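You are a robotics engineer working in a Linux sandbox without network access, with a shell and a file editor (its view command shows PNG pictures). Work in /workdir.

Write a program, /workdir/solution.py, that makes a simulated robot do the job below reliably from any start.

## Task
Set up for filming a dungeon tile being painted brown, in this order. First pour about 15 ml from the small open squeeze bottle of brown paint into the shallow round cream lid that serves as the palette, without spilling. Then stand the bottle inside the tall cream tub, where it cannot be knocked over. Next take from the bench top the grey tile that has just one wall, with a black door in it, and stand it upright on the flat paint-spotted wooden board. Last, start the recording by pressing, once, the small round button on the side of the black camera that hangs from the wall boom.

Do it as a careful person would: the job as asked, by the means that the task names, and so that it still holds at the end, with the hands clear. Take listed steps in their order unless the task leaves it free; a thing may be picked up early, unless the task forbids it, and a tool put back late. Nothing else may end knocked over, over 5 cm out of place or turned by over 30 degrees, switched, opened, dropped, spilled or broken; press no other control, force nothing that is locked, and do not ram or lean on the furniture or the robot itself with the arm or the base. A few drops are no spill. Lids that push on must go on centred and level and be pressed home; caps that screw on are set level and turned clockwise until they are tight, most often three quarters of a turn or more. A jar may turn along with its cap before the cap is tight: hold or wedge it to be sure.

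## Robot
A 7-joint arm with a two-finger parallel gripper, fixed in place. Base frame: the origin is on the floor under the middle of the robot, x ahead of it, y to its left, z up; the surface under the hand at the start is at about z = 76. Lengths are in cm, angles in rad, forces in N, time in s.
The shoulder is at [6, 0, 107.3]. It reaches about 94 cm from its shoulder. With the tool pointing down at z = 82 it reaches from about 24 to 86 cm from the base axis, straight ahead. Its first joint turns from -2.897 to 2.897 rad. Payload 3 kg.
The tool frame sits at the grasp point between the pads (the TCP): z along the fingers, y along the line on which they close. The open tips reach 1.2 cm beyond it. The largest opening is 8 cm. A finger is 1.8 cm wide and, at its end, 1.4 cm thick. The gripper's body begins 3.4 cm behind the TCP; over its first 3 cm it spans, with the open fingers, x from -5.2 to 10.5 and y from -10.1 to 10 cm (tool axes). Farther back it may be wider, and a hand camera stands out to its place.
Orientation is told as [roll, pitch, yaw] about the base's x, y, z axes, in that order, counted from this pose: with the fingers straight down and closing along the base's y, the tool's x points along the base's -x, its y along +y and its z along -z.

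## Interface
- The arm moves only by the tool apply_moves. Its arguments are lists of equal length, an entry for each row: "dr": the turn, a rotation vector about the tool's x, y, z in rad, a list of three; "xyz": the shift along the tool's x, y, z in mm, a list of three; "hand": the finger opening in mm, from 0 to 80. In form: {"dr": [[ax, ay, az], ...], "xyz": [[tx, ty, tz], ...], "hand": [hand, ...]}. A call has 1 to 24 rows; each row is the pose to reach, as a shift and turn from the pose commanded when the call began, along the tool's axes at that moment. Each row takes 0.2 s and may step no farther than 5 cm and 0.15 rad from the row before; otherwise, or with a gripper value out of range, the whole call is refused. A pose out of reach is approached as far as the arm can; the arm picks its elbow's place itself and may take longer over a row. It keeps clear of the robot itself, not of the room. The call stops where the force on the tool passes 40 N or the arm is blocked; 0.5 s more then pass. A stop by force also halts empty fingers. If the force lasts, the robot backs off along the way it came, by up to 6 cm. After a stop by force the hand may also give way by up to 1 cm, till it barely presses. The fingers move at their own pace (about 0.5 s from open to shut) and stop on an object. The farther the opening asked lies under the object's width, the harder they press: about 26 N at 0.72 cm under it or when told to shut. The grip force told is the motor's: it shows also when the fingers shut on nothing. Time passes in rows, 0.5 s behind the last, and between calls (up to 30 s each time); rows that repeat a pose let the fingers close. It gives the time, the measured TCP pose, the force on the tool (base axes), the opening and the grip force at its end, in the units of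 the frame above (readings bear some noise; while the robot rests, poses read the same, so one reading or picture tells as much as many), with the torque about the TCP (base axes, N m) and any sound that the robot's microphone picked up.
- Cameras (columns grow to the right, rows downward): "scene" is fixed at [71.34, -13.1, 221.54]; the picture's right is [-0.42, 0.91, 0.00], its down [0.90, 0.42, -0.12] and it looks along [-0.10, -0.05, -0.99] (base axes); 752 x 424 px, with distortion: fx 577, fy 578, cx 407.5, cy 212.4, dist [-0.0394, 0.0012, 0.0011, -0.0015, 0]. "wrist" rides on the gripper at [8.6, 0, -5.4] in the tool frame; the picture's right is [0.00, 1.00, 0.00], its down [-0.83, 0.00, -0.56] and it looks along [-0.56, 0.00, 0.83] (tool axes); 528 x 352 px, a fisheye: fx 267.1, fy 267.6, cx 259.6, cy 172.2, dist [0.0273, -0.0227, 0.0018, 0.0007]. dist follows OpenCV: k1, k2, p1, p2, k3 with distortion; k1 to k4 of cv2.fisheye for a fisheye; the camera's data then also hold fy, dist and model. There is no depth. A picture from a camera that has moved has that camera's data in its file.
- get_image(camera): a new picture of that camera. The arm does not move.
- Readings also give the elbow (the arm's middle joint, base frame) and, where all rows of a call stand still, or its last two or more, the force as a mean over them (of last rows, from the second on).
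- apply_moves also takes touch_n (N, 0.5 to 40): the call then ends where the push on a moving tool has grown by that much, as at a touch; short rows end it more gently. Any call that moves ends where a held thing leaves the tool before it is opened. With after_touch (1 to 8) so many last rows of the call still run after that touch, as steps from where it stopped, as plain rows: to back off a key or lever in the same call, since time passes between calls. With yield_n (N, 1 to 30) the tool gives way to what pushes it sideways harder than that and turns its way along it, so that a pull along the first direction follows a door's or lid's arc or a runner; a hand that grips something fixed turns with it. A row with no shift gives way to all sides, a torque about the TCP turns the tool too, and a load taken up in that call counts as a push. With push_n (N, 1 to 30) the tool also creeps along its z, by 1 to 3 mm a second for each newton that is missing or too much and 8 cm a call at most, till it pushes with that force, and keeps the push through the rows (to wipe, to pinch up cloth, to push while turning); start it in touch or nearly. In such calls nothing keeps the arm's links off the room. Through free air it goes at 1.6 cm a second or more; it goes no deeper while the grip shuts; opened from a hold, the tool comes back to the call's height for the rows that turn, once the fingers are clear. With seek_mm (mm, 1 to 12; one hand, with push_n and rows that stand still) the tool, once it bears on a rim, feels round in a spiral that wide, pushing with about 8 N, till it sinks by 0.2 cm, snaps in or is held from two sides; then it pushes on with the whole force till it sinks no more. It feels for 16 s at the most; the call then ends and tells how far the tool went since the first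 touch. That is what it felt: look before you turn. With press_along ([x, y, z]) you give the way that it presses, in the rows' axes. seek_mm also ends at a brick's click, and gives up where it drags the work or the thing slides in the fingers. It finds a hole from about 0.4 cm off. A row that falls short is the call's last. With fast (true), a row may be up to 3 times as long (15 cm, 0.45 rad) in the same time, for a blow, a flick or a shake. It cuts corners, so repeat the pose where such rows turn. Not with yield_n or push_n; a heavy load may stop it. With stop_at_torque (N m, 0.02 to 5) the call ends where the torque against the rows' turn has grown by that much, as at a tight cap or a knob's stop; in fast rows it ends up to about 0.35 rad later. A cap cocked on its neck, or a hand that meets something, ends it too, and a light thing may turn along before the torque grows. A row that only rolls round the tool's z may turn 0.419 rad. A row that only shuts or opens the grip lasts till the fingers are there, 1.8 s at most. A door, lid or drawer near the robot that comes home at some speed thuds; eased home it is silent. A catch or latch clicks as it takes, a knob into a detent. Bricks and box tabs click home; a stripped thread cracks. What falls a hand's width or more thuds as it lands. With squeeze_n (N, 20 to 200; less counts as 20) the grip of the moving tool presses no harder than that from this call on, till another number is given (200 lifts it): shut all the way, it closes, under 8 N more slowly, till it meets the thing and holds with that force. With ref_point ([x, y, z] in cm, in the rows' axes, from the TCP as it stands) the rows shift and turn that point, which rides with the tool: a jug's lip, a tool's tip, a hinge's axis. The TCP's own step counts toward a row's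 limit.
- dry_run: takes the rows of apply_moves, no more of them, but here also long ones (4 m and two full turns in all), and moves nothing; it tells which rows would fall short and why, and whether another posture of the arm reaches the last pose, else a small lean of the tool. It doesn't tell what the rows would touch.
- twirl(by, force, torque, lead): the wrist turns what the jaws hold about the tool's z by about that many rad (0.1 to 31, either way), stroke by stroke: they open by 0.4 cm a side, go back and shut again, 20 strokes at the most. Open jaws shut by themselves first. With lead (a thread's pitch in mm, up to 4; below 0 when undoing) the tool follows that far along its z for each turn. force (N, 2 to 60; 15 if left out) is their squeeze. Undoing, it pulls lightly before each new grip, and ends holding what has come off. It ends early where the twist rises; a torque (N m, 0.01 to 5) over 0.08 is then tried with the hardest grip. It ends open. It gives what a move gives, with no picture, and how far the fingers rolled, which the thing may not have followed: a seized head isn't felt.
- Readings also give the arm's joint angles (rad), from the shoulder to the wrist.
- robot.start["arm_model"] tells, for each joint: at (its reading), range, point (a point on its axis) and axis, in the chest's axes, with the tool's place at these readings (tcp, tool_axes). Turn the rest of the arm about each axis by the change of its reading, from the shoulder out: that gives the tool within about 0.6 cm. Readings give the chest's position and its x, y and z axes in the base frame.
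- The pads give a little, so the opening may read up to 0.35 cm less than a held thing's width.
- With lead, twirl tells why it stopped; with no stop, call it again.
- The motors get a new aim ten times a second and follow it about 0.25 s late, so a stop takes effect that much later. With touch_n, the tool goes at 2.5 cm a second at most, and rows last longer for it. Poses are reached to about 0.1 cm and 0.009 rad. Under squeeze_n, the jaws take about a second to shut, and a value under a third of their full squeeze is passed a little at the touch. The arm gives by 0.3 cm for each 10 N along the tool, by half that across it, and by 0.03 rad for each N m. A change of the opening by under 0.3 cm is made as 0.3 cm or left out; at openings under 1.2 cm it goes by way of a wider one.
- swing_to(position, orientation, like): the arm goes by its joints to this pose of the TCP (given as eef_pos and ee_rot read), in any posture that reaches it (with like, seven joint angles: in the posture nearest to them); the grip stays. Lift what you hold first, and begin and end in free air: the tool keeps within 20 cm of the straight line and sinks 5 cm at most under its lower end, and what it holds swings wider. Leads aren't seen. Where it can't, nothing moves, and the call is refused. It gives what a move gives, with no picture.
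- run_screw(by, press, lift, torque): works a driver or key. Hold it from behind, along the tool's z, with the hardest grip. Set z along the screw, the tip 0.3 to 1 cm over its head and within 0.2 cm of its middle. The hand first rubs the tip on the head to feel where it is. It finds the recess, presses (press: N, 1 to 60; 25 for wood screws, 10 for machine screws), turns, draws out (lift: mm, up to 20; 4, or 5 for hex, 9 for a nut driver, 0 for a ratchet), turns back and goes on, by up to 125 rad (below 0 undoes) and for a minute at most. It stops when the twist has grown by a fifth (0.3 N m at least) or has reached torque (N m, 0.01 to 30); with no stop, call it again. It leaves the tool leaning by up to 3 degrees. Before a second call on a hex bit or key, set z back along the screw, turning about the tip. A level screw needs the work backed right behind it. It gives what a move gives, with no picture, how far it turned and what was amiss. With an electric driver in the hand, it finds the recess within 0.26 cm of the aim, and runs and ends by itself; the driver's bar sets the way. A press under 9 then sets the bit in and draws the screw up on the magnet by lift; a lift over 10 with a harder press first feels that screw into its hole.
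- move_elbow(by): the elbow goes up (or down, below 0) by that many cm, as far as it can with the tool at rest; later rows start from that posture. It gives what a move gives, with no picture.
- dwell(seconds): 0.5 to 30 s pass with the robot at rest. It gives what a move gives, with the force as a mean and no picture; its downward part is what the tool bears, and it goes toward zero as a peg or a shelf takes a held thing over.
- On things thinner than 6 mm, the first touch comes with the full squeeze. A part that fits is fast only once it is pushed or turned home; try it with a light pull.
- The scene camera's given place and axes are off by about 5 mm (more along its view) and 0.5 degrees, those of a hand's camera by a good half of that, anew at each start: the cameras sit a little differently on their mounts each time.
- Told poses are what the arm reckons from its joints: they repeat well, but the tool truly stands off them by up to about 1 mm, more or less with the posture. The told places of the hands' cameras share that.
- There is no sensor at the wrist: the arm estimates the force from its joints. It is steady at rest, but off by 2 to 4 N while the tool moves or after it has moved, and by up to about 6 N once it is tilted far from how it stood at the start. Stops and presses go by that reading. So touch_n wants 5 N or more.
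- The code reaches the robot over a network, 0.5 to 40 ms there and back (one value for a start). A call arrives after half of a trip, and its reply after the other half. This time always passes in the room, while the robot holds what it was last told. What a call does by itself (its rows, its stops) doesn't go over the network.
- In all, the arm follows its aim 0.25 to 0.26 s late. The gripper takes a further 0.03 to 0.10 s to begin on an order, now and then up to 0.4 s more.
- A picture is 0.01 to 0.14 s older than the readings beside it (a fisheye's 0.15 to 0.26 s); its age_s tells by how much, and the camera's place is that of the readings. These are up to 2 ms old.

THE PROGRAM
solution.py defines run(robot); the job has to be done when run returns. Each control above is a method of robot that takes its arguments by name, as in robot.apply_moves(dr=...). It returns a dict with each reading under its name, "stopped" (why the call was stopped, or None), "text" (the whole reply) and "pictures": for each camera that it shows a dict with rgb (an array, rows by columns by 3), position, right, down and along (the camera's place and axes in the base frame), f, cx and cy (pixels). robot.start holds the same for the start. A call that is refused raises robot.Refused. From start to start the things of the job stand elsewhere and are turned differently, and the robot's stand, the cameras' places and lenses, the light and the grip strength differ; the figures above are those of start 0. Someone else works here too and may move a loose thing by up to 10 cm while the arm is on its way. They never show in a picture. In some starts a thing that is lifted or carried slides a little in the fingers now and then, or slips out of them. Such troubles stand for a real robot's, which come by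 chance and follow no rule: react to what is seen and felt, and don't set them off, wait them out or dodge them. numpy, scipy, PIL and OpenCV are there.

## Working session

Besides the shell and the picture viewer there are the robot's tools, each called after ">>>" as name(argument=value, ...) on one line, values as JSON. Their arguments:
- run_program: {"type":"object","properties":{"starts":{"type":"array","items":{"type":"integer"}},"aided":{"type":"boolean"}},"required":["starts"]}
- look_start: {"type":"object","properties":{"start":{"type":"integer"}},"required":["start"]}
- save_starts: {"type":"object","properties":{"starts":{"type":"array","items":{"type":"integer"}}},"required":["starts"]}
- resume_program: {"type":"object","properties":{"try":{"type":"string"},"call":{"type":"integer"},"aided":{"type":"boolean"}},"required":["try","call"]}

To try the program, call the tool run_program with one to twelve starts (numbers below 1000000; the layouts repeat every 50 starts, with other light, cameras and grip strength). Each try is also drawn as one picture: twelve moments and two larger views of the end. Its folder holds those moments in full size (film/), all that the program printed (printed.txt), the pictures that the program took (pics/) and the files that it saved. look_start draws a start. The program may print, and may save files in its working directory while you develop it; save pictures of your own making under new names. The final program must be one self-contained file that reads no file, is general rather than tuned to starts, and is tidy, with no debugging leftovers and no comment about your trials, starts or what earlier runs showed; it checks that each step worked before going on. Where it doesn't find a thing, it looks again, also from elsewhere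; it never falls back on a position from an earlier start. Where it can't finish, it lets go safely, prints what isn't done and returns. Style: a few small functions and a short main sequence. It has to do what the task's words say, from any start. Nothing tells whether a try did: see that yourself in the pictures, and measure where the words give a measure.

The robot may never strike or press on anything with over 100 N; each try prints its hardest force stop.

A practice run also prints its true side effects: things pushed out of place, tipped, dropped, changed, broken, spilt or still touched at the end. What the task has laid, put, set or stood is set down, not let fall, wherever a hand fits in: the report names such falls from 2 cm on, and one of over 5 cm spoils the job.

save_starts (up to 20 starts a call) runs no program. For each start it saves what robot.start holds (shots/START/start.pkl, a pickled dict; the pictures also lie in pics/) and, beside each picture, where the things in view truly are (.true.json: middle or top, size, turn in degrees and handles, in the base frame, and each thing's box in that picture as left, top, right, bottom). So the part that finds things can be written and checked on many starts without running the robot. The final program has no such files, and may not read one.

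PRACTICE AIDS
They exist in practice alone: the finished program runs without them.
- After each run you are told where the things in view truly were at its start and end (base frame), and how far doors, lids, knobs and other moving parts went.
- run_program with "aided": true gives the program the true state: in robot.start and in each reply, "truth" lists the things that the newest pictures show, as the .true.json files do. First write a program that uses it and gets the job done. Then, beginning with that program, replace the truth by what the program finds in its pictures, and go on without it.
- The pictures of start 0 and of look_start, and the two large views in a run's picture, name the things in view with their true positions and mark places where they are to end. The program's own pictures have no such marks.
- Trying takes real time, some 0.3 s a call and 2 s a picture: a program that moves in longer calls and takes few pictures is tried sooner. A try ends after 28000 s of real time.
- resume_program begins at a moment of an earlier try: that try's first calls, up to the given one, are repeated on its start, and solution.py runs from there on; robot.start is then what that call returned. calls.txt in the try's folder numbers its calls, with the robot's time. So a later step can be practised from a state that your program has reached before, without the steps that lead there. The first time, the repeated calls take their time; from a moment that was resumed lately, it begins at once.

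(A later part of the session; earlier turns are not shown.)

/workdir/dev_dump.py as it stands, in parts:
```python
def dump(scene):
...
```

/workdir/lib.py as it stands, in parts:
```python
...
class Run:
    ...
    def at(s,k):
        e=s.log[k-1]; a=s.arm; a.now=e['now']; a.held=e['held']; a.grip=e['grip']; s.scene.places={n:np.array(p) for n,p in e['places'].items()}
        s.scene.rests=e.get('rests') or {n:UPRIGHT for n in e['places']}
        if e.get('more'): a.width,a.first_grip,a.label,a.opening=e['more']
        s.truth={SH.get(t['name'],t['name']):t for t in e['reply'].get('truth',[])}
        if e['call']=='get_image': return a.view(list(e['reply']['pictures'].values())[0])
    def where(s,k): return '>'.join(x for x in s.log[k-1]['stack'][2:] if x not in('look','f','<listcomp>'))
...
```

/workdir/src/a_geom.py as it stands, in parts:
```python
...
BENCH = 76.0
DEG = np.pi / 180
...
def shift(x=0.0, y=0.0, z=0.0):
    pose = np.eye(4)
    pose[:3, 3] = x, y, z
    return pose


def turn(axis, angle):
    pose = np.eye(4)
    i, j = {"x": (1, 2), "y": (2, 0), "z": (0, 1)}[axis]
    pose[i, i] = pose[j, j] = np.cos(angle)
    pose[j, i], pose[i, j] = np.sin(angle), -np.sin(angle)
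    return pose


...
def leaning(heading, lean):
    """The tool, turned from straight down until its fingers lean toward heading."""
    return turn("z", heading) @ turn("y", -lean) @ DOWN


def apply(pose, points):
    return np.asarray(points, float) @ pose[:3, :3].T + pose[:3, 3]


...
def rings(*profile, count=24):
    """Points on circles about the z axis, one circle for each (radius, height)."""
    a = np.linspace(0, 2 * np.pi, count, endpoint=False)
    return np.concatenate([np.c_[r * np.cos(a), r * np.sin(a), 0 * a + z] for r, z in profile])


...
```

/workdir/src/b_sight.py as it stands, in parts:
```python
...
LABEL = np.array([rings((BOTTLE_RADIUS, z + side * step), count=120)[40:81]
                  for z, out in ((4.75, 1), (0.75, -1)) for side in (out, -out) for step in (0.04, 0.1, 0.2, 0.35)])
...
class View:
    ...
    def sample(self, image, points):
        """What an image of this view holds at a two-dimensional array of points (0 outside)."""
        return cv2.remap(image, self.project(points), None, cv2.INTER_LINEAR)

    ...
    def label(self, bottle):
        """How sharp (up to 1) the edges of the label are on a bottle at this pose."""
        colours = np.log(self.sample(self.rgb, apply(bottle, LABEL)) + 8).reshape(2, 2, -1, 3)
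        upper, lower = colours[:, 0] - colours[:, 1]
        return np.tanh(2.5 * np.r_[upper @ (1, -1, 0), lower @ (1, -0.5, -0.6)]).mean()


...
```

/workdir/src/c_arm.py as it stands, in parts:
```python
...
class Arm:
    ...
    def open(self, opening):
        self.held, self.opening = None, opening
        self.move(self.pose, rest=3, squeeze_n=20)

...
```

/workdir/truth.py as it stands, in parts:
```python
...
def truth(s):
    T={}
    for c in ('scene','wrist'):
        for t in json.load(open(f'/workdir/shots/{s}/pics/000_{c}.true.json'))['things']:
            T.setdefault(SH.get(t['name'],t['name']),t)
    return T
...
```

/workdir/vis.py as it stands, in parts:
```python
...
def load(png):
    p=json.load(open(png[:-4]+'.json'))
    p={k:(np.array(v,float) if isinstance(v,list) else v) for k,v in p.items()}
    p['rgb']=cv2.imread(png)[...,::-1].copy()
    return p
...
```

>>> run_program(starts=[28,29,30,31,32,33,36,37,38,121,223,325], aided=true)

```text
start 28: the program ran to its end; ended at 359 s after 154 calls; force stops 0; side effects: spilled 28 ml or g; earth stone is still touched; something was spilt; picture: runs/052_start28/film.png
truly, at the start (base frame, cm): earth stone paint bottle middle [84.1, 30.6, 81.1], turned 178.0 degrees; palette lid middle [65.5, 3.7, 76.9], turned -158.0 degrees; cream mixing tub middle [85.0, 42.0, 80.0], turned 83.0 degrees; single doorway tile middle [46.5, 27.7, 78.9], turned 45.0 degrees; drying board middle [59.1, 17.4, 76.3], turned 144.0 degrees
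truly, at the end (base frame, cm): earth stone paint bottle middle [37.8, 21.5, 88.2], turned -60.0 degrees; palette lid middle [65.5, 3.7, 76.9], turned -158.0 degrees; cream mixing tub middle [85.0, 42.0, 80.0], turned 83.0 degrees; single doorway tile middle [46.5, 27.7, 78.9], turned 45.0 degrees; drying board middle [59.1, 17.4, 76.3], turned 144.0 degrees; earth stone paint bottle cap middle [63.6, 35.4, 77.9], turned -45.0 degrees; grey floor tile middle [34.6, 54.5, 76.4], turned -40.0 degrees; overhead camera middle [73.3, 4.0, 102.7], turned to -35.0 degrees (shut -35.0, open 35.0); bare floor tile middle [40.6, 60.5, 76.3], turned -48.0 degrees
truly, parts that move: overhead camera turns from -35 (shut) to 35 (open) degrees: -35 at the start, -35 to -35 on the way, -35 at the end; overhead camera record key slides from 0 (shut) to 2 (open) mm: -0 at the start, -0 to -0 on the way, -0 at the end
(82.8) | ml 5.6 2.0 | (83.9) | ml 7.2 3.3 | SLID bottle 80 [-0.  -0.   0.2 -4. ] | follow [0.  0.  0.2 4.7] -0.48 | SLID bottle 82 [ 0.  -0.  -0.1 -1.1] | SLID bottle 85 [-0.4 -0.1 -0.  -3.6] | follow [0.  0.  0.1 8.8] -0.55 | SLID bottle 88 [-0.  -0.1  0.1  0.4] | (85.5) | ml 9.5 9.9 | follow [ 0.  -0.   0.  11.9] -0.48 | (87.4) | ml 9.5 11.8 | SLID bottle 128 [-0.1 -0.1  0.2 -3.8] | follow [ 0.   0.   0.2 17.1] -0.46 | SLID bottle 130 [ 0.  -0.1 -0.1 -0.8] | (88.4) | ml 15.2 15.9 | cpu 80

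start 29: the program ran to its end; ended at 589 s after 315 calls; force stops 1, the hardest at 40 N; side effects: doorway tile tipped; spilled 7 ml or g; something was spilt; picture: runs/052_start29/film.png
truly, at the start (base frame, cm): earth stone paint bottle middle [69.5, -22.5, 81.1], turned 143.0 degrees; palette lid middle [64.1, -46.3, 76.9], turned 4.0 degrees; cream mixing tub middle [80.0, -28.5, 80.0], turned -112.0 degrees; single doorway tile middle [52.8, -37.3, 78.9], turned -41.0 degrees; drying board middle [47.6, -21.9, 76.3], turned 162.0 degrees; overhead camera record key middle [61.3, -46.1, 103.5], slid to -0.0 (shut 0.0, open 0.2); overhead camera middle [59.6, -49.0, 102.7], turned to -35.0 degrees (shut -35.0, open 35.0)
truly, at the end (base frame, cm): earth stone paint bottle middle [72.3, -23.3, 77.5], turned -121.0 degrees; palette lid middle [64.1, -46.3, 76.9], turned 4.0 degrees; cream mixing tub middle [80.0, -28.5, 80.0], turned -112.0 degrees; single doorway tile middle [54.2, -32.2, 78.5], turned -37.0 degrees; drying board middle [47.6, -21.9, 76.3], turned 162.0 degrees; overhead camera record key middle [61.3, -46.1, 103.5], slid to -0.0 (shut 0.0, open 0.2); overhead camera middle [59.6, -49.0, 102.7], turned to -35.0 degrees (shut -35.0, open 35.0); corner doorway tile middle [66.6, -54.3, 78.9], turned 157.0 degrees; earth stone paint bottle cap middle [75.0, -20.0, 77.9], turned -90.0 degrees; rinse water cup middle [82.0, -48.6, 81.0], turned -90.0 degrees; fine paint brush middle [63.8, -66.0, 76.3], turned 86.0 degrees; used paper towel middle [47.5, -66.0, 76.4], its own corners [[56.8, -62.1, 76.9], [40.2, -59.5, 76.0], [38.3, -70.1, 76.4], [54.8, -72.6, 76.3]], 100% lying open
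truly, parts that move: overhead camera record key slides from 0 (shut) to 2 (open) mm: -0 at the start, -0 to -0 on the way, -0 at the end; overhead camera turns from -35 (shut) to 35 (open) degrees: -35 at the start, -35 to -35 on the way, -35 at the end; camera boom turns from -12 (shut) to 75 (open) degrees: -12 at the start, -12 to -12 on the way, -12 at the end
tight | follow [0.  0.  0.3 5.1] -0.35 | SLID bottle 40 [-0.1  0.  -0.2 -0.9] | (82.8) | ml 3.3 3.1 | tight | SLID bottle 74 [-0.  -0.   0.1 -4.9] | follow [ 0.   0.   0.6 12.1] -0.38 | SLID bottle 76 [ 0.   0.  -0.5 -1.8] | (84.7) | SLID bottle 97 [-0.2  0.   0.  -4.4] | follow [ 0.  -0.   1.1 18.7] -0.41 | ml 5.3 2.2 | regrip | (86.2) | SLID bottle 147 [-0.4 -0.   0.1 -2.7] | follow [0.  0.1 0.1 3.7] -0.35 | SLID bottle 159 [-0.2 -0.  -0.1  0.4] | ml 1.6 11.5 | SLID bottle 172 [-0.2  0.   0.3 -3.9] | follow [0.  0.  0.3 9.6] -0.34 | SLID bottle 174 [-0.2  0.  -0.1  0.4] | (87.6) | SLID bottle 192 [-0.4  0.   0.1 -4.4] | follow [ 0.  -0.   0.4 18.2] -0.45 | ml 8.0 13.3 | tight | tight | tight | TROUBLE no clear way for the arm | STOP 219 take stopped in row 4: the held thing left the tool; the commanded pose is now t | TROUBLE the bottle slipped out of the fingers | found bottle [ 69.4 -21.5  76. ] up [0. 0. 1.] | follow [ 0.   0.1 -0.  25.9] -0.39 | SLID bottle 255 [ 1.1 -0.  -0.7 17.1] | follow [ 0.   0.   0.1 -1.2] -0.55 | SLID bottle 258 [-0.3 -0.   0.  -2. ] | follow [ 0.   0.   0.1 26.9] -0.46 | STOP 259 pour_portion stopped in row 12: the force on the tool passed its limit at 40 N (the read | TROUBLE the arm was stopped: stopped in row 12: the force on the tool  | lost bottle [0.4  0.23 0.  ] 0.05 | TROUBLE the bottle isn't to be found | EXC Trouble("the bottle isn't to be found") attempt>pour_portion>hold_bottle>take>reach>confirm>search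 | cpu 132

start 30: the program ran to its end; ended at 396 s after 246 calls; force stops 0; side effects: spilled 7 ml or g; something was spilt; picture: runs/052_start30/film.png
truly, at the start (base frame, cm): earth stone paint bottle middle [23.3, 54.5, 81.1], turned 91.0 degrees; palette lid middle [48.9, 46.1, 76.9], turned 123.0 degrees; cream mixing tub middle [48.9, 61.3, 80.0], turned 25.0 degrees; single doorway tile middle [36.8, 65.8, 78.9], turned -93.0 degrees; drying board middle [30.8, 38.6, 76.3], turned -70.0 degrees; overhead camera record key middle [51.1, 56.3, 103.5], slid to -0.0 (shut 0.0, open 0.2); overhead camera middle [54.0, 54.6, 102.7], turned to -35.0 degrees (shut -35.0, open 35.0)
truly, at the end (base frame, cm): earth stone paint bottle middle [22.1, 57.4, 77.5], turned 41.0 degrees; palette lid middle [48.9, 46.1, 76.9], turned 123.0 degrees; cream mixing tub middle [48.9, 61.3, 80.0], turned 25.0 degrees; single doorway tile middle [36.8, 65.8, 78.9], turned -93.0 degrees; drying board middle [30.8, 38.6, 76.3], turned -70.0 degrees; overhead camera record key middle [51.1, 56.3, 103.5], slid to -0.0 (shut 0.0, open 0.2); overhead camera middle [54.0, 54.6, 102.7], turned to -35.0 degrees (shut -35.0, open 35.0); earth stone paint bottle cap middle [25.0, 70.0, 77.9], turned 0.0 degrees; rinse water cup middle [53.6, 77.0, 81.0], turned 0.0 degrees; corner doorway tile middle [59.2, 61.5, 78.9], turned -110.0 degrees; blue acrylic bottle cap middle [17.7, 96.2, 96.5], turned -17.0 degrees; camera boom middle [55.8, 82.1, 142.0], turned to -12.0 degrees (shut -12.0, open 75.0); fine paint brush middle [71.0, 58.8, 76.3], turned 176.0 degrees; blue acrylic bottle middle [17.7, 96.2, 85.8], turned -17.0 degrees; gold paint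 bottle middle [37.1, 104.1, 86.4], turned 36.0 degrees; castle grey paint bottle cap middle [79.5, 64.5, 87.5], turned -60.0 degrees
truly, parts that move: overhead camera record key slides from 0 (shut) to 2 (open) mm: -0 at the start, -0 to -0 on the way, -0 at the end; overhead camera turns from -35 (shut) to 35 (open) degrees: -35 at the start, -35 to -35 on the way, -35 at the end; camera boom turns from -12 (shut) to 75 (open) degrees: -12 at the start, -12 to -12 on the way, -12 at the end
(83.5) | follow [ 0.   0.2 -0.  24.1] -0.40 | ml 3.7 4.2 | regrip | lost bottle [0.27 0.39 0.  ] 0.06 | TROUBLE the bottle isn't to be found | lost bottle [0.32 0.4  0.  ] 0.07 | TROUBLE the bottle isn't to be found | lost bottle [0.33 0.42 0.  ] 0.06 | TROUBLE the bottle isn't to be found | lost bottle [0.47 0.91 0.  ] 0.13 | TROUBLE the bottle isn't to be found | EXC Trouble("the bottle isn't to be found") attempt>pour_portion>hold_bottle>take>reach>confirm>search | cpu 110

start 31: the program ran to its end; ended at 508 s after 213 calls; force stops 0; side effects: spilled 26 ml or g; earth stone is still touched; something was spilt; picture: runs/052_start31/film.png
truly, at the start (base frame, cm): earth stone paint bottle middle [74.6, 47.2, 81.1], turned 65.0 degrees; palette lid middle [68.2, 30.8, 76.9], turned -128.0 degrees; cream mixing tub middle [56.2, 39.0, 80.0], turned 31.0 degrees; single doorway tile middle [45.3, 42.1, 78.9], turned -55.0 degrees; drying board middle [42.4, 23.8, 76.3], turned 105.0 degrees; overhead camera middle [62.7, 21.6, 102.7], turned to -35.0 degrees (shut -35.0, open 35.0)
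truly, at the end (base frame, cm): earth stone paint bottle middle [59.7, 48.4, 88.5], turned -123.0 degrees; palette lid middle [68.2, 30.8, 76.9], turned -128.0 degrees; cream mixing tub middle [56.2, 39.0, 80.0], turned 31.0 degrees; single doorway tile middle [45.3, 42.1, 78.9], turned -55.0 degrees; drying board middle [42.4, 23.8, 76.3], turned 105.0 degrees; rinse water cup middle [78.2, 37.8, 81.0], turned -45.0 degrees; blue acrylic bottle middle [66.4, 76.8, 85.8], turned -62.0 degrees; corner doorway tile middle [71.2, 22.8, 78.9], turned -155.0 degrees; overhead camera middle [62.7, 21.6, 102.7], turned to -35.0 degrees (shut -35.0, open 35.0); gold paint bottle middle [85.7, 68.6, 86.4], turned -9.0 degrees; clear drip cup middle [85.5, 69.9, 81.0], turned -45.0 degrees; gold paint bottle cap middle [85.5, 69.7, 78.1], turned -9.0 degrees; crumpled white wrapper middle [81.9, 75.0, 76.7], its own corners [[77.3, 74.4, 76.0], [82.0, 70.3, 76.0], [86.6, 75.8, 76.6], [81.7, 79.7, 76.2]], 72% lying open; clear mixing cup middle [93.5, 60.1, 83.8], turned -45.0 degrees; clear mixing cup middle [93.5, 60.1, 82.4], turned -45.0 degrees; clear mixing cup middle [93.5, 60.1, 81.0], turned -45.0 degrees
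truly, parts that move: overhead camera turns from -35 (shut) to 35 (open) degrees: -35 at the start, -35 to -35 on the way, -35 at the end; overhead camera record key slides from 0 (shut) to 2 (open) mm: -0 at the start, -0 to -0 on the way, -0 at the end; camera boom turns from -12 (shut) to 75 (open) degrees: -12 at the start, -12 to -12 on the way, -12 at the end; centre unit first drawer slides from 0 (shut) to 110 (open) mm: -0 at the start, -0 to -0 on the way, -0 at the end; tripod camera shutter key slides from 0 (shut) to 2 (open) mm: -0 at the start, -0 to -0 on the way, -0 at the end
(83.2) | ml 6.2 6.8 | follow [ 0.  -0.1 -0.   0.8] -0.18 | (84.9) | ml 7.7 7.2 | (86.2) | follow [ 0.  -0.2 -0.   0.7] -0.19 | ml 9.0 8.2 | (87.9) | follow [ 0.  -0.2  0.   1. ] -0.18 | ml 12.8 13.5 | (89.5) | follow [ 0.  -0.1  0.1  1. ] -0.19 | ml 17.6 18.4 | cpu 132

start 32: the program ran to its end; ended at 382 s after 174 calls; force stops 1, the hardest at 40 N; side effects: spilled 11 ml or g; earth stone is still touched; something was spilt; picture: runs/052_start32/film.png
truly, at the start (base frame, cm): earth stone paint bottle middle [60.1, 27.6, 81.1], turned 140.0 degrees; palette lid middle [84.4, 16.3, 76.9], turned 132.0 degrees; cream mixing tub middle [63.8, 41.0, 80.0], turned -173.0 degrees; single doorway tile middle [78.8, 21.8, 78.9], turned 143.0 degrees; drying board middle [56.5, 14.2, 76.3], turned -10.0 degrees
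truly, at the end (base frame, cm): earth stone paint bottle middle [57.0, 34.0, 88.2], turned 173.0 degrees; palette lid middle [84.4, 16.3, 76.9], turned 132.0 degrees; cream mixing tub middle [63.8, 41.0, 80.0], turned -173.0 degrees; single doorway tile middle [78.8, 21.8, 78.9], turned 143.0 degrees; drying board middle [56.5, 14.2, 76.3], turned -10.0 degrees; earth stone paint bottle cap middle [70.7, 35.4, 77.9], turned -45.0 degrees; grey floor tile middle [41.7, 54.4, 76.4], turned -40.0 degrees; bare floor tile middle [47.7, 60.5, 76.3], turned -48.0 degrees; black ink pot lid middle [54.1, 68.2, 79.9], turned -45.0 degrees; blue acrylic bottle middle [84.0, 59.1, 85.8], turned -62.0 degrees; black ink pot middle [54.1, 68.2, 78.0], turned -45.0 degrees; blue acrylic bottle cap middle [84.0, 59.1, 96.5], turned -62.0 degrees; overhead camera middle [80.3, 4.0, 102.7], turned to -35.0 degrees (shut -35.0, open 35.0); primed floor tile middle [42.1, 66.1, 76.4], turned -44.0 degrees; rinse water cup middle [95.9, 20.1, 81.0], turned -45.0 degrees; corner doorway tile middle [88.9, 5.2, 78.9], turned -155.0 degrees
truly, parts that move: overhead camera record key slides from 0 (shut) to 2 (open) mm: -0 at the start, -0 to -0 on the way, -0 at the end; overhead camera turns from -35 (shut) to 35 (open) degrees: -35 at the start, -35 to -35 on the way, -35 at the end
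follow [ 0.  -0.1 -0.   4.9] -0.41 | (81.9) | ml 4.4 4.4 | (83.3) | ml 7.9 9.1 | (84.6) | ml 9.7 10.4 | follow [ 0.   0.1  0.5 36.8] -0.42 | SLID bottle 99 [ 1.2  0.1 -1.  17.9] | follow [ 0.  -0.1  0.   9.1] -0.40 | STOP 100 pour_portion stopped in row 7: the force on the tool passed its limit at 40 N (the readi | TROUBLE the arm was stopped: stopped in row 7: the force on the tool p | tight | (86.5) | ml 29.4 29.7 | (87.6) | ml 29.5 29.7 | cpu 79

start 33: the program ran to its end; ended at 392 s after 176 calls; force stops 0; side effects: spilled 33 ml or g; earth stone is still touched; something was spilt; picture: runs/052_start33/film.png
truly, at the start (base frame, cm): earth stone paint bottle middle [58.0, 40.3, 81.1], turned 134.0 degrees; palette lid middle [43.4, 14.2, 76.9], turned -73.0 degrees; cream mixing tub middle [71.5, 50.7, 80.0], turned -53.0 degrees; single doorway tile middle [28.7, 41.4, 78.9], turned 118.0 degrees; drying board middle [32.4, 24.9, 76.3], turned 47.0 degrees; coiled steel cable middle [79.4, -22.4, 105.7]; overhead camera middle [55.6, 21.7, 102.7], turned to -35.0 degrees (shut -35.0, open 35.0)
truly, at the end (base frame, cm): earth stone paint bottle middle [55.9, -13.3, 88.4], turned 77.0 degrees; palette lid middle [43.4, 14.2, 76.9], turned -73.0 degrees; cream mixing tub middle [71.5, 50.7, 80.0], turned -53.0 degrees; single doorway tile middle [28.7, 41.4, 78.9], turned 118.0 degrees; drying board middle [32.4, 24.9, 76.3], turned 47.0 degrees; used paper towel middle [59.1, 1.1, 76.4], its own corners [[62.9, 10.4, 76.9], [49.3, 0.5, 76.0], [55.4, -8.3, 76.4], [68.9, 1.6, 76.3]], 100% lying open; fine paint brush middle [70.6, 12.6, 76.3], turned 131.0 degrees; coiled steel cable middle [79.4, -22.4, 105.7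]; castle grey paint bottle cap middle [80.6, 10.6, 87.5], turned -105.0 degrees; castle grey paint bottle middle [80.6, 10.6, 81.2], turned -105.0 degrees; corner doorway tile middle [64.1, 22.9, 78.9], turned -155.0 degrees; overhead camera middle [55.6, 21.7, 102.7], turned to -35.0 degrees (shut -35.0, open 35.0); tripod camera middle [92.9, 6.3, 82.5], turned -45.0 degrees; spare toggle switch middle [89.3, -25.9, 109.3], turned to -20.0 degrees (shut -20.0, open 20.0); spare switch box middle [90.5, -27.5, 106.8], turned -45.0 degrees; taped cardboard carton middle [97.3, -27.9, 90.7], turned -45.0 degrees
truly, parts that move: overhead camera turns from -35 (shut) to 35 (open) degrees: -35 at the start, -35 to -35 on the way, -35 at the end; overhead camera record key slides from 0 (shut) to 2 (open) mm: -0 at the start, -0 to -0 on the way, -0 at the end; camera boom turns from -12 (shut) to 75 (open) degrees: -12 at the start, -12 to -12 on the way, -12 at the end; spare toggle switch turns from -20 (shut) to 20 (open) degrees: -20 at the start, -20 to -20 on the way, -20 at the end
(80.4) | REFUSED swing_to it found no way there; nothing moved | REFUSED swing_to it found no way there; nothing moved | ml 0.9 1.1 | (81.9) | REFUSED swing_to it found no way there; nothing moved | ml 4.4 4.4 | REFUSED swing_to it found no way there; nothing moved | (83.4) | ml 7.0 6.7 | (85.1) | ml 7.5 9.3 | (86.3) | ml 9.5 10.6 | cpu 93

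start 36: the program ran to its end; ended at 385 s after 169 calls; force stops 0; side effects: spilled 32 ml or g; earth stone is still touched; something was spilt; picture: runs/052_start36/film.png
truly, at the start (base frame, cm): earth stone paint bottle middle [58.6, 30.6, 81.1], turned 136.0 degrees; palette lid middle [43.7, 16.6, 76.9], turned 93.0 degrees; cream mixing tub middle [77.1, 52.1, 80.0], turned 36.0 degrees; single doorway tile middle [35.1, 37.3, 78.9], turned 92.0 degrees; drying board middle [51.4, 4.8, 76.3], turned -140.0 degrees; overhead camera record key middle [61.8, 17.8, 103.5], slid to -0.0 (shut 0.0, open 0.2); overhead camera middle [62.7, 14.6, 102.7], turned to -35.0 degrees (shut -35.0, open 35.0); corner doorway tile middle [71.2, 15.8, 78.9], turned -155.0 degrees; used paper towel middle [66.2, -6.0, 76.4], its own corners [[69.9, 3.4, 76.9], [56.4, -6.5, 76.0], [62.5, -15.4, 76.4], [75.9, -5.5, 76.3]], 100% lying open; castle grey paint bottle cap middle [87.7, 3.6, 87.5], turned -105.0 degrees
truly, at the end (base frame, cm): earth stone paint bottle middle [42.3, -10.9, 88.3], turned -60.0 degrees; palette lid middle [43.7, 16.6, 76.9], turned 93.0 degrees; cream mixing tub middle [77.1, 52.1, 80.0], turned 36.0 degrees; single doorway tile middle [35.1, 37.3, 78.9], turned 92.0 degrees; drying board middle [51.4, 4.8, 76.3], turned -140.0 degrees; used paper towel middle [66.2, -6.0, 76.4], its own corners [[69.9, 3.4, 76.9], [56.4, -6.5, 76.0], [62.5, -15.4, 76.4], [75.9, -5.5, 76.3]], 100% lying open; overhead camera middle [62.7, 14.6, 102.7], turned to -35.0 degrees (shut -35.0, open 35.0); fine paint brush middle [77.6, 5.5, 76.3], turned 131.0 degrees; corner doorway tile middle [71.2, 15.8, 78.9], turned -155.0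 degrees
truly, parts that move: overhead camera record key slides from 0 (shut) to 2 (open) mm: -0 at the start, -0 to -0 on the way, -0 at the end; overhead camera turns from -35 (shut) to 35 (open) degrees: -35 at the start, -35 to -35 on the way, -35 at the end
(82.8) | ml 6.0 3.5 | SLID bottle 56 [ 0.2 -0.   0.2 -2.8] | follow [0.  0.1 0.6 6.2] -0.38 | SLID bottle 58 [-0.1  0.  -0.4 -1.8] | (84.3) | ml 5.7 6.2 | (85.6) | SLID bottle 101 [-0.2 -0.  -0.2 -5.1] | follow [ 0.   0.1  0.4 12.1] -0.35 | ml 6.6 7.2 | SLID bottle 111 [ 0.2  0.  -0.3 -1. ] | (87.0) | ml 7.0 7.7 | (88.5) | ml 7.0 9.3 | cpu 80

start 37: the program ran to its end; ended at 745 s after 294 calls; force stops 2, the hardest at 47 N; side effects: spilled 26 ml or g; earth stone is still touched; something was spilt; picture: runs/052_start37/film.png
truly, at the start (base frame, cm): earth stone paint bottle middle [72.8, 41.7, 81.1], turned -104.0 degrees; palette lid middle [72.6, 16.1, 76.9], turned -168.0 degrees; cream mixing tub middle [73.9, 30.1, 80.0], turned 151.0 degrees; single doorway tile middle [36.8, 53.0, 78.9], turned -86.0 degrees; drying board middle [48.6, 19.3, 76.3], turned -54.0 degrees
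truly, at the end (base frame, cm): earth stone paint bottle middle [61.9, 20.3, 88.0], turned -159.0 degrees; palette lid middle [72.6, 16.1, 76.9], turned -168.0 degrees; cream mixing tub middle [82.4, 32.8, 80.0], turned 155.0 degrees; single doorway tile middle [36.8, 53.0, 78.9], turned -86.0 degrees; drying board middle [48.6, 19.3, 76.3], turned -54.0 degrees; earth stone paint bottle cap middle [63.6, 42.5, 77.9], turned -45.0 degrees; overhead camera middle [72.5, 11.9, 102.7], turned to -35.0 degrees (shut -35.0, open 35.0); corner doorway tile middle [81.8, 12.3, 78.9], turned -155.0 degrees; rinse water cup middle [88.8, 27.2, 81.0], turned -45.0 degrees; fine paint brush middle [88.2, 2.0, 76.3], turned 131.0 degrees; used paper towel middle [76.8, -9.5, 76.4], its own corners [[80.6, -0.2, 76.9], [67.0, -10.1, 76.0], [73.1, -18.9, 76.4], [86.5, -9.0, 76.3]], 100% lying open; castle grey paint bottle cap middle [98.3, 0.0, 87.5], turned -105.0 degrees; castle grey paint bottle middle [98.3, 0.0, 81.2], turned -105.0 degrees
truly, parts that move: overhead camera record key slides from 0 (shut) to 2 (open) mm: -0 at the start, -0 to -0 on the way, -0 at the end; overhead camera turns from -35 (shut) to 35 (open) degrees: -35 at the start, -35 to -35 on the way, -35 at the end; camera boom turns from -12 (shut) to 75 (open) degrees: -12 at the start, -12 to -11 on the way, -11 at the end; near unit fifth drawer slides from 0 (shut) to 110 (open) mm: 0 at the start, 0 to 0 on the way, 0 at the end; near unit fourth drawer slides from 0 (shut) to 110 (open) mm: 0 at the start, 0 to 0 on the way, 0 at the end; near unit third drawer slides from 0 (shut) to 110 (open) mm: 0 at the start, 0 to 0 on the way, 0 at the end; tripod camera shutter key slides from 0 (shut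) to 2 (open) mm: -0 at the start, -0 to -0 on the way, -0 at the end; centre unit second drawer slides from 0 (shut) to 110 (open) mm: 0 at the start, 0 to 0 on the way, 0 at the end
(82.4) | SLID bottle 63 [ 0.   0.   0.1 -5. ] | follow [ 0.  -0.1  0.2  5.9] -0.47 | ml 2.6 4.3 | follow [ 0.   0.1  0.2 10. ] -0.38 | SLID bottle 78 [ 0.1 -0.  -0.2 -0.9] | (83.8) | SLID bottle 98 [-0.   0.   0.1 -5.6] | follow [ 0.  -0.1  0.5 16.8] -0.44 | ml 4.6 6.6 | tight | tight | follow [ 0.   0.2  1.3 39.7] -0.38 | STOP 112 pour_portion stopped in row 5: the force on the tool passed its limit at 47 N (the readi | STOP 113 pour_portion stopped in row 3: the force on the tool passed its limit at 40 N (the readi | TROUBLE the arm was stopped: stopped in row 3: the force on the tool p | tight | MOVED overhead camera [ 73.3  11.1 102.7]->[ 72.5  11.9 102.7] tilt None call 130 | lost bottle [-0.65 -0.75  0.  ] 0.21 | found bottle [73.7 39.9 76. ] up [0. 0. 1.] | dim bottle [-0.01  0.04  0.  ] 0.39 | MOVED cream mixing tub [73.9 30.1 80. ]->[82.4 32.8 80. ] tilt 0 call 156 | tight | (85.1) | SLID bottle 198 [ 0.1 -0.   0.6 -7.2] | follow [0.  0.1 0.6 9.4] -0.30 | ml 9.2 9.8 | regrip | tight | dim bottle [ 0.18 -0.21  0.  ] 0.38 | dim bottle [ 0.07 -0.04  0.  ] 0.36 | tight | follow [ 0.   0.1 -0.   1.3] -0.20 | (86.6) | follow [0.  0.1 0.  1.4] -0.19 | ml 9.7 13.4 | tight | (88.2) | ml 9.5 18.5 | cpu 308

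start 38: the program ran to its end; ended at 435 s after 210 calls; force stops 0; side effects: spilled 17 ml or g; earth stone is still touched; something was spilt; picture: runs/052_start38/film.png
truly, at the start (base frame, cm): earth stone paint bottle middle [62.2, 40.5, 81.1], turned -167.0 degrees; palette lid middle [74.5, 24.5, 76.9], turned -64.0 degrees; cream mixing tub middle [68.2, 56.5, 80.0], turned -94.0 degrees; single doorway tile middle [49.4, 33.2, 78.9], turned 158.0 degrees; drying board middle [45.5, 18.2, 76.3], turned -11.0 degrees
truly, at the end (base frame, cm): earth stone paint bottle middle [69.9, 35.3, 88.4], turned 71.0 degrees; palette lid middle [74.5, 24.5, 76.9], turned -64.0 degrees; cream mixing tub middle [68.2, 56.5, 80.0], turned -94.0 degrees; single doorway tile middle [49.4, 33.2, 78.9], turned 158.0 degrees; drying board middle [45.5, 18.2, 76.3], turned -11.0 degrees; overhead camera record key middle [75.9, 10.7, 103.5], slid to -0.0 (shut 0.0, open 0.2); earth stone paint bottle cap middle [67.2, 38.9, 77.9], turned -45.0 degrees; rinse water cup middle [92.3, 23.6, 81.0], turned -45.0 degrees; blue acrylic bottle middle [80.5, 62.6, 85.8], turned -62.0 degrees; blue acrylic bottle cap middle [80.5, 62.6, 96.5], turned -62.0 degrees; overhead camera middle [76.8, 7.5, 102.7], turned to -35.0 degrees (shut -35.0, open 35.0); corner doorway tile middle [85.3, 8.7, 78.9], turned -155.0 degrees; gold paint bottle middle [99.9, 54.4, 86.4], turned -9.0 degrees; clear drip cup middle [99.6, 55.8, 81.0], turned -45.0 degrees; bare floor tile middle [44.2, 64.0, 76.3], turned -48.0 degrees; gold paint bottle cap middle [99.7, 55.6, 78.1], turned -9.0 degrees
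truly, parts that move: overhead camera record key slides from 0 (shut) to 2 (open) mm: -0 at the start, -0 to -0 on the way, -0 at the end; overhead camera turns from -35 (shut) to 35 (open) degrees: -35 at the start, -35 to -35 on the way, -35 at the end
survey missed camera | dim bottle [ 0.03 -0.03  0.  ] 0.42 | (82.9) | ml 0.0 1.9 | SLID bottle 72 [ 0.1 -0.  -0.2 -3. ] | (84.3) | follow [ 0.   0.2  0.1 26.6] -0.34 | ml 1.8 4.2 | regrip | lost bottle [1.98 0.06 0.  ] 0.42 | found bottle [64.4 40.7 76. ] up [0. 0. 1.] | (86.1) | ml 1.0 10.4 | follow [ 0.  -0.2 -0.3 26.4] -0.34 | SLID bottle 157 [ 1.2  0.1 -0.5 23.1] | follow [ 0.   0.2 -0.1  0.5] -0.42 | SLID bottle 160 [ 0.1  0.  -0.  -1.3] | (87.3) | follow [ 0.  -0.2 -0.3 26.4] -0.33 | SLID bottle 173 [ 1.3  0.1 -0.5 18. ] | follow [ 0.  -0.   0.2  0.2] -0.44 | ml 1.4 20.3 | SLID bottle 181 [-0.   0.  -0.2 -1.9] | follow [ 0.  -0.2 -0.2 26.3] -0.32 | SLID bottle 183 [ 1.1  0.  -0.6 22.5] | follow [ 0.   0.1 -0.1  0.4] -0.41 | SLID bottle 186 [ 0.1  0.  -0.  -1.5] | (88.9) | follow [ 0.  -0.2 -0.2 26.3] -0.33 | SLID bottle 199 [ 1.3  0.2 -0.5 17.8] | follow [ 0.  -0.   0.2  0.3] -0.44 | ml 1.8 25.4 | cpu 87

start 121: the program ran to its end; ended at 424 s after 190 calls; force stops 0; side effects: spilled 30 ml or g; earth stone is still touched; something was spilt; picture: runs/052_start121/film.png
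truly, at the start (base frame, cm): earth stone paint bottle middle [60.3, -40.5, 81.1], turned -84.0 degrees; palette lid middle [42.8, -39.6, 76.9], turned 30.0 degrees; cream mixing tub middle [82.1, -41.6, 80.0], turned -173.0 degrees; single doorway tile middle [52.2, -17.7, 78.9], turned 91.0 degrees; drying board middle [28.6, -24.0, 76.3], turned 111.0 degrees; overhead camera record key middle [46.3, -41.1, 103.5], slid to -0.0 (shut 0.0, open 0.2)
truly, at the end (base frame, cm): earth stone paint bottle middle [30.1, -37.2, 88.3], turned 59.0 degrees; palette lid middle [42.8, -39.6, 76.9], turned 30.0 degrees; cream mixing tub middle [82.1, -41.6, 80.0], turned -173.0 degrees; single doorway tile middle [52.2, -17.7, 78.9], turned 91.0 degrees; drying board middle [28.6, -24.0, 76.3], turned 111.0 degrees; overhead camera record key middle [46.3, -41.1, 103.5], slid to -0.0 (shut 0.0, open 0.2); overhead camera middle [44.6, -44.0, 102.7], turned to -35.0 degrees (shut -35.0, open 35.0); used paper towel middle [32.5, -61.0, 76.4], its own corners [[41.8, -57.1, 76.9], [25.2, -54.5, 76.0], [23.3, -65.1, 76.4], [39.8, -67.6, 76.3]], 100% lying open; corner doorway tile middle [51.5, -49.2, 78.9], turned 160.0 degrees; fine paint brush middle [48.8, -61.0, 76.3], turned 86.0 degrees; rinse water cup middle [67.0, -43.6, 81.0], turned -90.0 degrees; castle grey paint bottle cap middle [54.5, -69.5, 87.5], turned -150.0 degrees; castle grey paint bottle middle [54.5, -69.5, 81.2], turned -150.0 degrees; earth stone paint bottle cap middle [60.0, -15.0, 77.9], turned -90.0 degrees
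truly, parts that move: overhead camera record key slides from 0 (shut) to 2 (open) mm: -0 at the start, -0 to -0 on the way, -0 at the end; overhead camera turns from -35 (shut) to 35 (open) degrees: -35 at the start, -35 to -35 on the way, -35 at the end; camera boom turns from -12 (shut) to 75 (open) degrees: -12 at the start, -12 to -12 on the way, -12 at the end; centre unit sixth drawer slides from 0 (shut) to 110 (open) mm: 0 at the start, 0 to 0 on the way, 0 at the end; centre unit fifth drawer slides from 0 (shut) to 110 (open) mm: 0 at the start, 0 to 0 on the way, 0 at the end
(82.4) | SLID bottle 54 [-0.3 -0.  -0.1 -4.2] | follow [ 0.  -0.  -0.   4.4] -0.53 | ml 3.7 2.0 | SLID bottle 63 [-0.   0.   0.2 -7.3] | follow [ 0.  -0.1  0.4 10.9] -0.54 | STOP 64 pour_portion stopped in row 11: the arm was blocked; the commanded pose is now the measu | TROUBLE the arm was stopped: stopped in row 11: the arm was blocked; t | (83.9) | ml 7.7 8.7 | (85.5) | SLID bottle 126 [-0.1 -0.   0.3 -5.1] | follow [ 0.  -0.1  0.3  7.4] -0.50 | SLID bottle 131 [ 0.   0.  -0.2 -0.4] | ml 10.8 10.2 | tight | (87.3) | ml 8.9 10.8 | tight | follow [ 0.  -0.   0.2  9.9] -0.57 | (88.5) | follow [ 0.  -0.1  0.4 13.8] -0.53 | ml 16.2 15.6 | cpu 91

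start 223: the program ran to its end; ended at 353 s after 160 calls; force stops 0; side effects: spilled 30 ml or g; earth stone is still touched; something was spilt; picture: runs/052_start223/film.png
truly, at the start (base frame, cm): earth stone paint bottle middle [79.5, 26.5, 81.1], turned -171.0 degrees; palette lid middle [71.6, -5.8, 76.9], turned 4.0 degrees; cream mixing tub middle [61.3, 33.0, 80.0], turned -48.0 degrees; single doorway tile middle [76.9, 16.3, 78.9], turned -101.0 degrees; drying board middle [64.0, 11.1, 76.3], turned -34.0 degrees
truly, at the end (base frame, cm): earth stone paint bottle middle [58.4, -26.2, 88.4], turned 64.0 degrees; palette lid middle [71.6, -5.8, 76.9], turned 4.0 degrees; cream mixing tub middle [61.3, 33.0, 80.0], turned -48.0 degrees; single doorway tile middle [76.9, 16.3, 78.9], turned -101.0 degrees; drying board middle [64.0, 11.1, 76.3], turned -34.0 degrees; used paper towel middle [87.4, -13.1, 76.4], its own corners [[91.2, -3.7, 76.9], [77.6, -13.6, 76.0], [83.7, -22.5, 76.4], [97.1, -12.6, 76.3]], 100% lying open; overhead camera middle [83.9, 7.5, 102.7], turned to -35.0 degrees (shut -35.0, open 35.0)
truly, parts that move: overhead camera turns from -35 (shut) to 35 (open) degrees: -35 at the start, -35 to -35 on the way, -35 at the end; tripod camera record key slides from 0 (shut) to 2 (open) mm: -0 at the start, -0 to -0 on the way, -0 at the end
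(81.6) | ml 3.9 3.4 | (82.8) | ml 6.5 3.3 | (84.4) | ml 8.1 5.9 | (85.9) | ml 10.6 7.8 | (87.3) | ml 12.0 7.6 | cpu 71

start 325: the program ran to its end; ended at 358 s after 164 calls; force stops 0; side effects: spilled 31 ml or g; earth stone is still touched; something was spilt; picture: runs/052_start325/film.png
truly, at the start (base frame, cm): earth stone paint bottle middle [18.3, 69.9, 81.1], turned 106.0 degrees; palette lid middle [50.1, 44.3, 76.9], turned -28.0 degrees; cream mixing tub middle [30.7, 85.1, 80.0], turned 131.0 degrees; single doorway tile middle [23.4, 42.1, 78.9], turned 28.0 degrees; drying board middle [42.0, 58.0, 76.3], turned 88.0 degrees; overhead camera record key middle [46.1, 51.3, 103.5], slid to -0.0 (shut 0.0, open 0.2); overhead camera middle [49.0, 49.6, 102.7], turned to -35.0 degrees (shut -35.0, open 35.0)
truly, at the end (base frame, cm): earth stone paint bottle middle [36.2, 25.1, 88.3], turned -158.0 degrees; palette lid middle [50.1, 44.3, 76.9], turned -28.0 degrees; cream mixing tub middle [30.7, 85.1, 80.0], turned 131.0 degrees; single doorway tile middle [23.4, 42.1, 78.9], turned 28.0 degrees; drying board middle [42.0, 58.0, 76.3], turned 88.0 degrees; overhead camera middle [49.0, 49.6, 102.7], turned to -35.0 degrees (shut -35.0, open 35.0); used paper towel middle [66.0, 37.5, 76.4], its own corners [[62.1, 46.8, 76.9], [59.5, 30.2, 76.0], [70.1, 28.3, 76.4], [72.6, 44.8, 76.3]], 100% lying open; corner doorway tile middle [54.2, 56.5, 78.9], turned -110.0 degrees; fine paint brush middle [66.0, 53.8, 76.3], turned 176.0 degrees; earth stone paint bottle cap middle [20.0, 65.0, 77.9], turned 0.0 degrees
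truly, parts that move: overhead camera record key slides from 0 (shut) to 2 (open) mm: -0 at the start, -0 to -0 on the way, -0 at the end; overhead camera turns from -35 (shut) to 35 (open) degrees: -35 at the start, -35 to -35 on the way, -35 at the end; tripod camera shutter key slides from 0 (shut) to 2 (open) mm: -0 at the start, -0 to -0 on the way, -0 at the end; tripod camera record key slides from 0 (shut) to 2 (open) mm: -0 at the start, -0 to -0 on the way, -0 at the end
tight | REFUSED swing_to it found no way there; nothing moved | (80.8) | ml 2.2 15.5 | (82.2) | ml 3.0 7.1 | (83.9) | ml 7.0 7.3 | (85.2) | ml 10.6 10.7 | (86.9) | ml 10.3 13.3 | cpu 77
```

```bash
cd /workdir && export OMP_NUM_THREADS=1 OPENBLAS_NUM_THREADS=1; cat > t64.py <<'E'
# cache: every wrist picture of a gripped bottle, with the tool's pose and the truth
from lib import *
D=[]
for f in sorted(g for a in ('035','039','051','052') for g in glob.glob(f'runs/{a}*')):
    r=Run(f[5:]); seq=None
    for k in r.pics:
        e=r.log[k-1]; first=r.where(k).endswith('hold_bottle>take') and e['now']['finger_gap']<3.5
        if not(first or (e['held']=='bottle' and e['args']['camera']=='wrist' and e['now']['finger_gap']>2.6)): continue
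        v=r.at(k); t=r.truth.get('bottle')
        if first: seq=[]; D.append((f[5:],seq))
        if t is None or seq is None: continue
        seq.append(dict(k=k,first=first,cam={**v.camera},eye=v.eye,T=r.arm.pose,t=t,where=r.where(k),after=r.log[k-2]['call']))
pickle.dump(D,open('v/inhand.pkl','wb')); print(len(D),sum(len(s) for _,s in D)); print(D[-1][1][3]['t'])
E
python t64.py; ls -la v/inhand.pkl
```

```text
46 570
{'name': 'earth stone paint bottle', 'centre': [77.5, 21.7, 80.6], 'size': [3.2, 3.2, 10.1], 'yaw': 40.0, 'tilt': 86, 'foot_top_z': [78.0, 83.2]}
-rw-r--r-- 1 agent agent 318348490 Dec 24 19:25 v/inhand.pkl
```

```bash
cd /workdir && export OMP_NUM_THREADS=1 OPENBLAS_NUM_THREADS=1; cat > t65.py <<'E'
from lib import *
D=pickle.load(open('v/inhand.pkl','rb'))
class V(View):
    def __init__(s,e):
        s.camera=e['cam']; s.eye=e['eye']; s.axes=np.array([s.camera[k] for k in('right','down','along')]); s.rgb=s.camera['rgb'].astype(np.float32)
def diffs(v,b): 
    c=np.log(v.sample(v.rgb,apply(b,LABEL))+8).reshape(2,2,-1,3); return c[:,0]-c[:,1]
def old(v,b): up,lo=diffs(v,b); return np.tanh(2.5*np.r_[up@(1,-1,0),lo@(0.5,0,-1)]).mean()
def mn(v,b): up,lo=diffs(v,b); return np.tanh(2.5*np.r_[up@(1,-1,0),np.minimum(lo@(1,0,-1),-lo[:,2])]).mean()
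def mn2(v,b): up,lo=diffs(v,b); return np.tanh(np.r_[2.5*up@(1,-1,0),4*np.minimum(lo@(1,0,-1),-lo[:,2])]).mean()
def mn3(v,b): up,lo=diffs(v,b); return np.tanh(np.r_[2.5*up@(1,-1,0),4*np.minimum(lo@(1.5,0,-1.5),-lo[:,2])]).mean()
def track(label,seq,pull):
    out=[]
    for e in seq:
        v=V(e); T=e['T']
        if e['first']: first=shift(z=8)@leaning(0,np.arccos(-T[2,2])); last=np.zeros(4); ranges=(np.arange(-1.2,1.3,0.2),(-0.15,0.15),np.arange(-0.3,0.4,0.1),[0])
        else: ranges=([0],(-0.15,0.15),np.arange(-0.4,1.5,0.2),np.arange(-9,40,3)*DEG)
        grip=lambda s:shift(*s[:3])@first@turn('y',s[3])
        mis=lambda s:0.1*s[0]**2+0.5*s[1]**2+pull*(s[3]-last[3])**2-label(v,T@np.linalg.inv(grip(s)))
        S=np.array(list(product(*ranges))); vals=np.array([mis(s) for s in S]); st=S[vals.argmin()]
        b=minimize(mis,st,method='Nelder-Mead',options={'initial_simplex':[st,*st+np.diag(np.ptp(S,axis=0)/20)],'xatol':2e-3})
        far=(abs(S[:,3]-b.x[3])>9*DEG)|(abs(S[:,0]-b.x[0])>0.6); rival=vals[far].min()
        g=grip(b.x*(1,0,1,1))
        if e['first']: first=g
        else: last=b.x
        P=T@np.linalg.inv(g); t=e['t']
        out.append((e['k'],np.degrees(np.arccos(min(1,P[2,2])))-t['tilt'],np.linalg.norm(apply(P,(0,0,5.05))-t['centre']),b.fun,rival,b.x[3]/DEG,'watch' in e['where'] and 'pour' in e['where']))
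    return np.array(out)
if __name__=='__main__':
  for name in sys.argv[1:]:
    name,pull=name.split(':'); R=[(f,track(globals()[name],s,float(pull))) for f,s in D if s]
    A=np.concatenate([r for _,r in R]); w=A[:,6]>0
    print(name,pull,'gross',int((A[:,2]>0.75).sum()),'tilt',A[w,1].mean().round(2),A[w,1].std().round(2),'score pct',np.percentile(-A[:,3],[0,2,50]).round(2),'margin pct',np.percentile(A[:,4]-A[:,3],[0,2,10,50]).round(2))
    print('   ',[(f,r[r[:,2]>0.75,0].astype(int).tolist()[:5]) for f,r in R if (r[:,2]>0.75).any()])
    print('   ',' '.join(f"{f[-6:].lstrip('_star')}:{r[r[:,6]>0,1].mean():.1f}" for f,r in R if (r[:,6]>0).any()),flush=True)
E
python t65.py old:0 mn:0 > o1.txt 2>&1 & python t65.py mn2:0 mn3:0.5 > o2.txt 2>&1; wait; cat o1.txt o2.txt
```

```text
old 0 gross 3 tilt 0.4 0.98 score pct [0.31 0.34 0.65] margin pct [0.07 0.18 0.23 0.32]
    [('039_start27', [22]), ('039_start27', [91, 98])]
    13:0.4 17:1.5 18:-0.7 18:-0.4 18:0.4 19:-0.4 2:-0.0 8:0.6 18:0.1 20:0.6 21:0.4 23:0.7 25:1.1 26:-0.3 27:-2.8 121:1.2 121:0.8 223:0.3 28:0.4 29:1.6 29:-0.1 29:0.5 30:1.6 31:0.3 32:-0.2 32:-1.1 325:-0.5 33:0.4 36:1.6 37:0.8 37:-0.7 37:-0.5 38:2.9 38:1.1
mn 0 gross 30 tilt -0.49 4.12 score pct [0.11 0.18 0.41] margin pct [0.02 0.04 0.08 0.17]
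    [('039_start20', [62, 64, 75]), ('052_start29', [253, 255, 258]), ('052_start30', [36, 39, 41, 45, 53]), ('052_start37', [42, 53, 76, 78, 81]), ('052_start38', [155, 157, 160, 162, 167])]
    13:0.3 17:1.5 18:-0.6 18:-0.4 18:0.5 19:-0.3 2:-0.1 8:-0.1 18:0.2 20:0.4 21:0.4 23:0.8 25:1.2 26:-0.4 27:2.0 121:0.9 121:0.8 223:0.4 28:0.5 29:1.4 29:-0.2 29:-10.4 30:-19.0 31:0.2 32:-0.2 32:-1.2 325:-0.4 33:0.2 36:1.3 37:-5.3 37:-0.8 37:-0.4 38:2.9 38:-13.4
mn2 0 gross 25 tilt 0.09 2.1 score pct [0.1  0.19 0.48] margin pct [0.02 0.06 0.11 0.23]
    [('039_start20', [62, 64, 75]), ('052_start29', [253, 255, 258]), ('052_start30', [45, 53]), ('052_start37', [42, 44, 53, 76, 78]), ('052_start38', [155, 157, 167, 181, 183])]
    13:0.3 17:1.6 18:-0.6 18:-0.3 18:0.5 19:-0.3 2:-0.1 8:0.3 18:0.2 20:0.4 21:0.4 23:0.8 25:1.1 26:-0.4 27:2.0 121:0.9 121:0.8 223:0.3 28:0.5 29:1.4 29:-0.2 29:-10.4 30:1.6 31:0.2 32:-0.2 32:-1.2 325:-0.4 33:0.2 36:1.3 37:-7.6 37:-0.8 37:-0.4 38:2.9 38:-2.1
mn3 0.5 gross 16 tilt 0.14 1.83 score pct [0.1  0.21 0.54] margin pct [0.04 0.1  0.16 0.3 ]
    [('052_start29', [255]), ('052_start37', [78, 81, 83, 88, 98]), ('052_start38', [147, 155, 157, 160, 162])]
    13:0.3 17:1.6 18:-0.7 18:-0.3 18:0.5 19:-0.3 2:-0.0 8:0.3 18:0.2 20:0.4 21:0.3 23:1.0 25:1.1 26:-0.4 27:2.0 121:1.0 121:0.8 223:0.3 28:0.5 29:1.5 29:-0.3 29:-2.7 30:1.6 31:0.3 32:-0.1 32:-1.2 325:-0.4 33:-0.0 36:1.3 37:-5.3 37:-0.8 37:-0.5 38:2.9 38:-3.9
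```

```bash
cd /workdir && export OMP_NUM_THREADS=1 OPENBLAS_NUM_THREADS=1; cat > t66.py <<'E'
from t65 import *
FOOT=np.array([rings((1.55,0.05+side*step),count=120)[40:81] for side in(-1,1) for step in(0.04,0.1,0.2,0.35)])
def foot(v,b):
    c=np.log(v.sample(v.rgb,apply(b,FOOT))+8).reshape(2,-1,3); return np.tanh(2.5*(c[1]-c[0])[:,0]).mean()
def always(v,b): return (2*old(v,b)+foot(v,b))/3
def half(v,b): return (2*old(v,b)+0.5*foot(v,b))/2.5
def low(v,b): return (2*old(v,b)+foot(v,b))/3 if b[2,3]<BENCH+0.8 and b[2,2]>0.995 else old(v,b)
for name in sys.argv[1:]:
    name,pull=name.split(':'); R=[(f,track(globals()[name],s,float(pull))) for f,s in D if s]
    A=np.concatenate([r for _,r in R]); w=A[:,6]>0
    print(name,pull,'gross',int((A[:,2]>0.75).sum()),'tilt',A[w,1].mean().round(2),A[w,1].std().round(2),'score pct',np.percentile(-A[:,3],[0,2,50]).round(2),'margin pct',np.percentile(A[:,4]-A[:,3],[0,2,10,50]).round(2))
    print('   ',[(f,r[r[:,2]>0.75,0].astype(int).tolist()[:5]) for f,r in R if (r[:,2]>0.75).any()])
    print('   ',' '.join(f"{f[-6:].lstrip('_star')}:{r[r[:,6]>0,1].mean():.1f}" for f,r in R if (r[:,6]>0).any()),flush=True)
E
python t66.py always:0 half:0.3 > o1.txt 2>&1 & python t66.py low:0.3 > o2.txt 2>&1; wait; cat o1.txt o2.txt
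```

```text
always 0 gross 11 tilt -1.15 2.68 score pct [0.24 0.34 0.55] margin pct [0.02 0.1  0.16 0.24]
    [('035_start8', [101]), ('039_start25', [77, 79]), ('052_start29', [76, 86]), ('052_start36', [111, 149]), ('052_start38', [157, 183, 186, 189])]
    13:-3.2 17:1.4 18:-5.9 18:-5.3 18:-3.2 19:-2.3 2:-0.2 8:0.3 18:-5.1 20:0.4 21:0.4 23:0.4 25:-3.6 26:-0.4 27:-0.1 121:0.8 121:0.6 223:0.1 28:-3.2 29:0.8 29:-0.2 29:-1.9 30:-2.6 31:0.2 32:-0.2 32:-1.0 325:-5.4 33:-2.8 36:0.9 37:0.8 37:-0.8 37:-0.5 38:2.5 38:-2.7
half 0.3 gross 2 tilt 0.36 1.31 score pct [0.27 0.35 0.57] margin pct [0.01 0.09 0.17 0.28]
    [('052_start38', [183, 186])]
    13:0.3 17:1.4 18:-0.1 18:0.1 18:0.7 19:-0.1 2:-0.1 8:0.4 18:0.6 20:0.5 21:0.5 23:0.6 25:-0.8 26:-0.2 27:2.0 121:1.0 121:0.7 223:0.2 28:-0.4 29:1.6 29:-0.1 29:0.6 30:1.6 31:0.2 32:-0.2 32:-1.1 325:-0.2 33:0.5 36:1.7 37:0.8 37:-0.7 37:-0.4 38:2.7 38:-0.9
low 0.3 gross 0 tilt 0.75 0.9 score pct [0.31 0.34 0.66] margin pct [0.14 0.19 0.24 0.35]
    []
    13:0.5 17:1.7 18:-0.4 18:-0.1 18:0.7 19:-0.1 2:0.3 8:0.7 18:0.4 20:0.9 21:0.6 23:1.0 25:1.3 26:0.2 27:2.3 121:1.4 121:1.0 223:0.4 28:0.6 29:1.7 29:0.2 29:0.9 30:1.9 31:0.5 32:-0.0 32:-0.7 325:-0.3 33:0.6 36:1.9 37:1.0 37:-0.4 37:-0.2 38:3.4 38:1.6
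```

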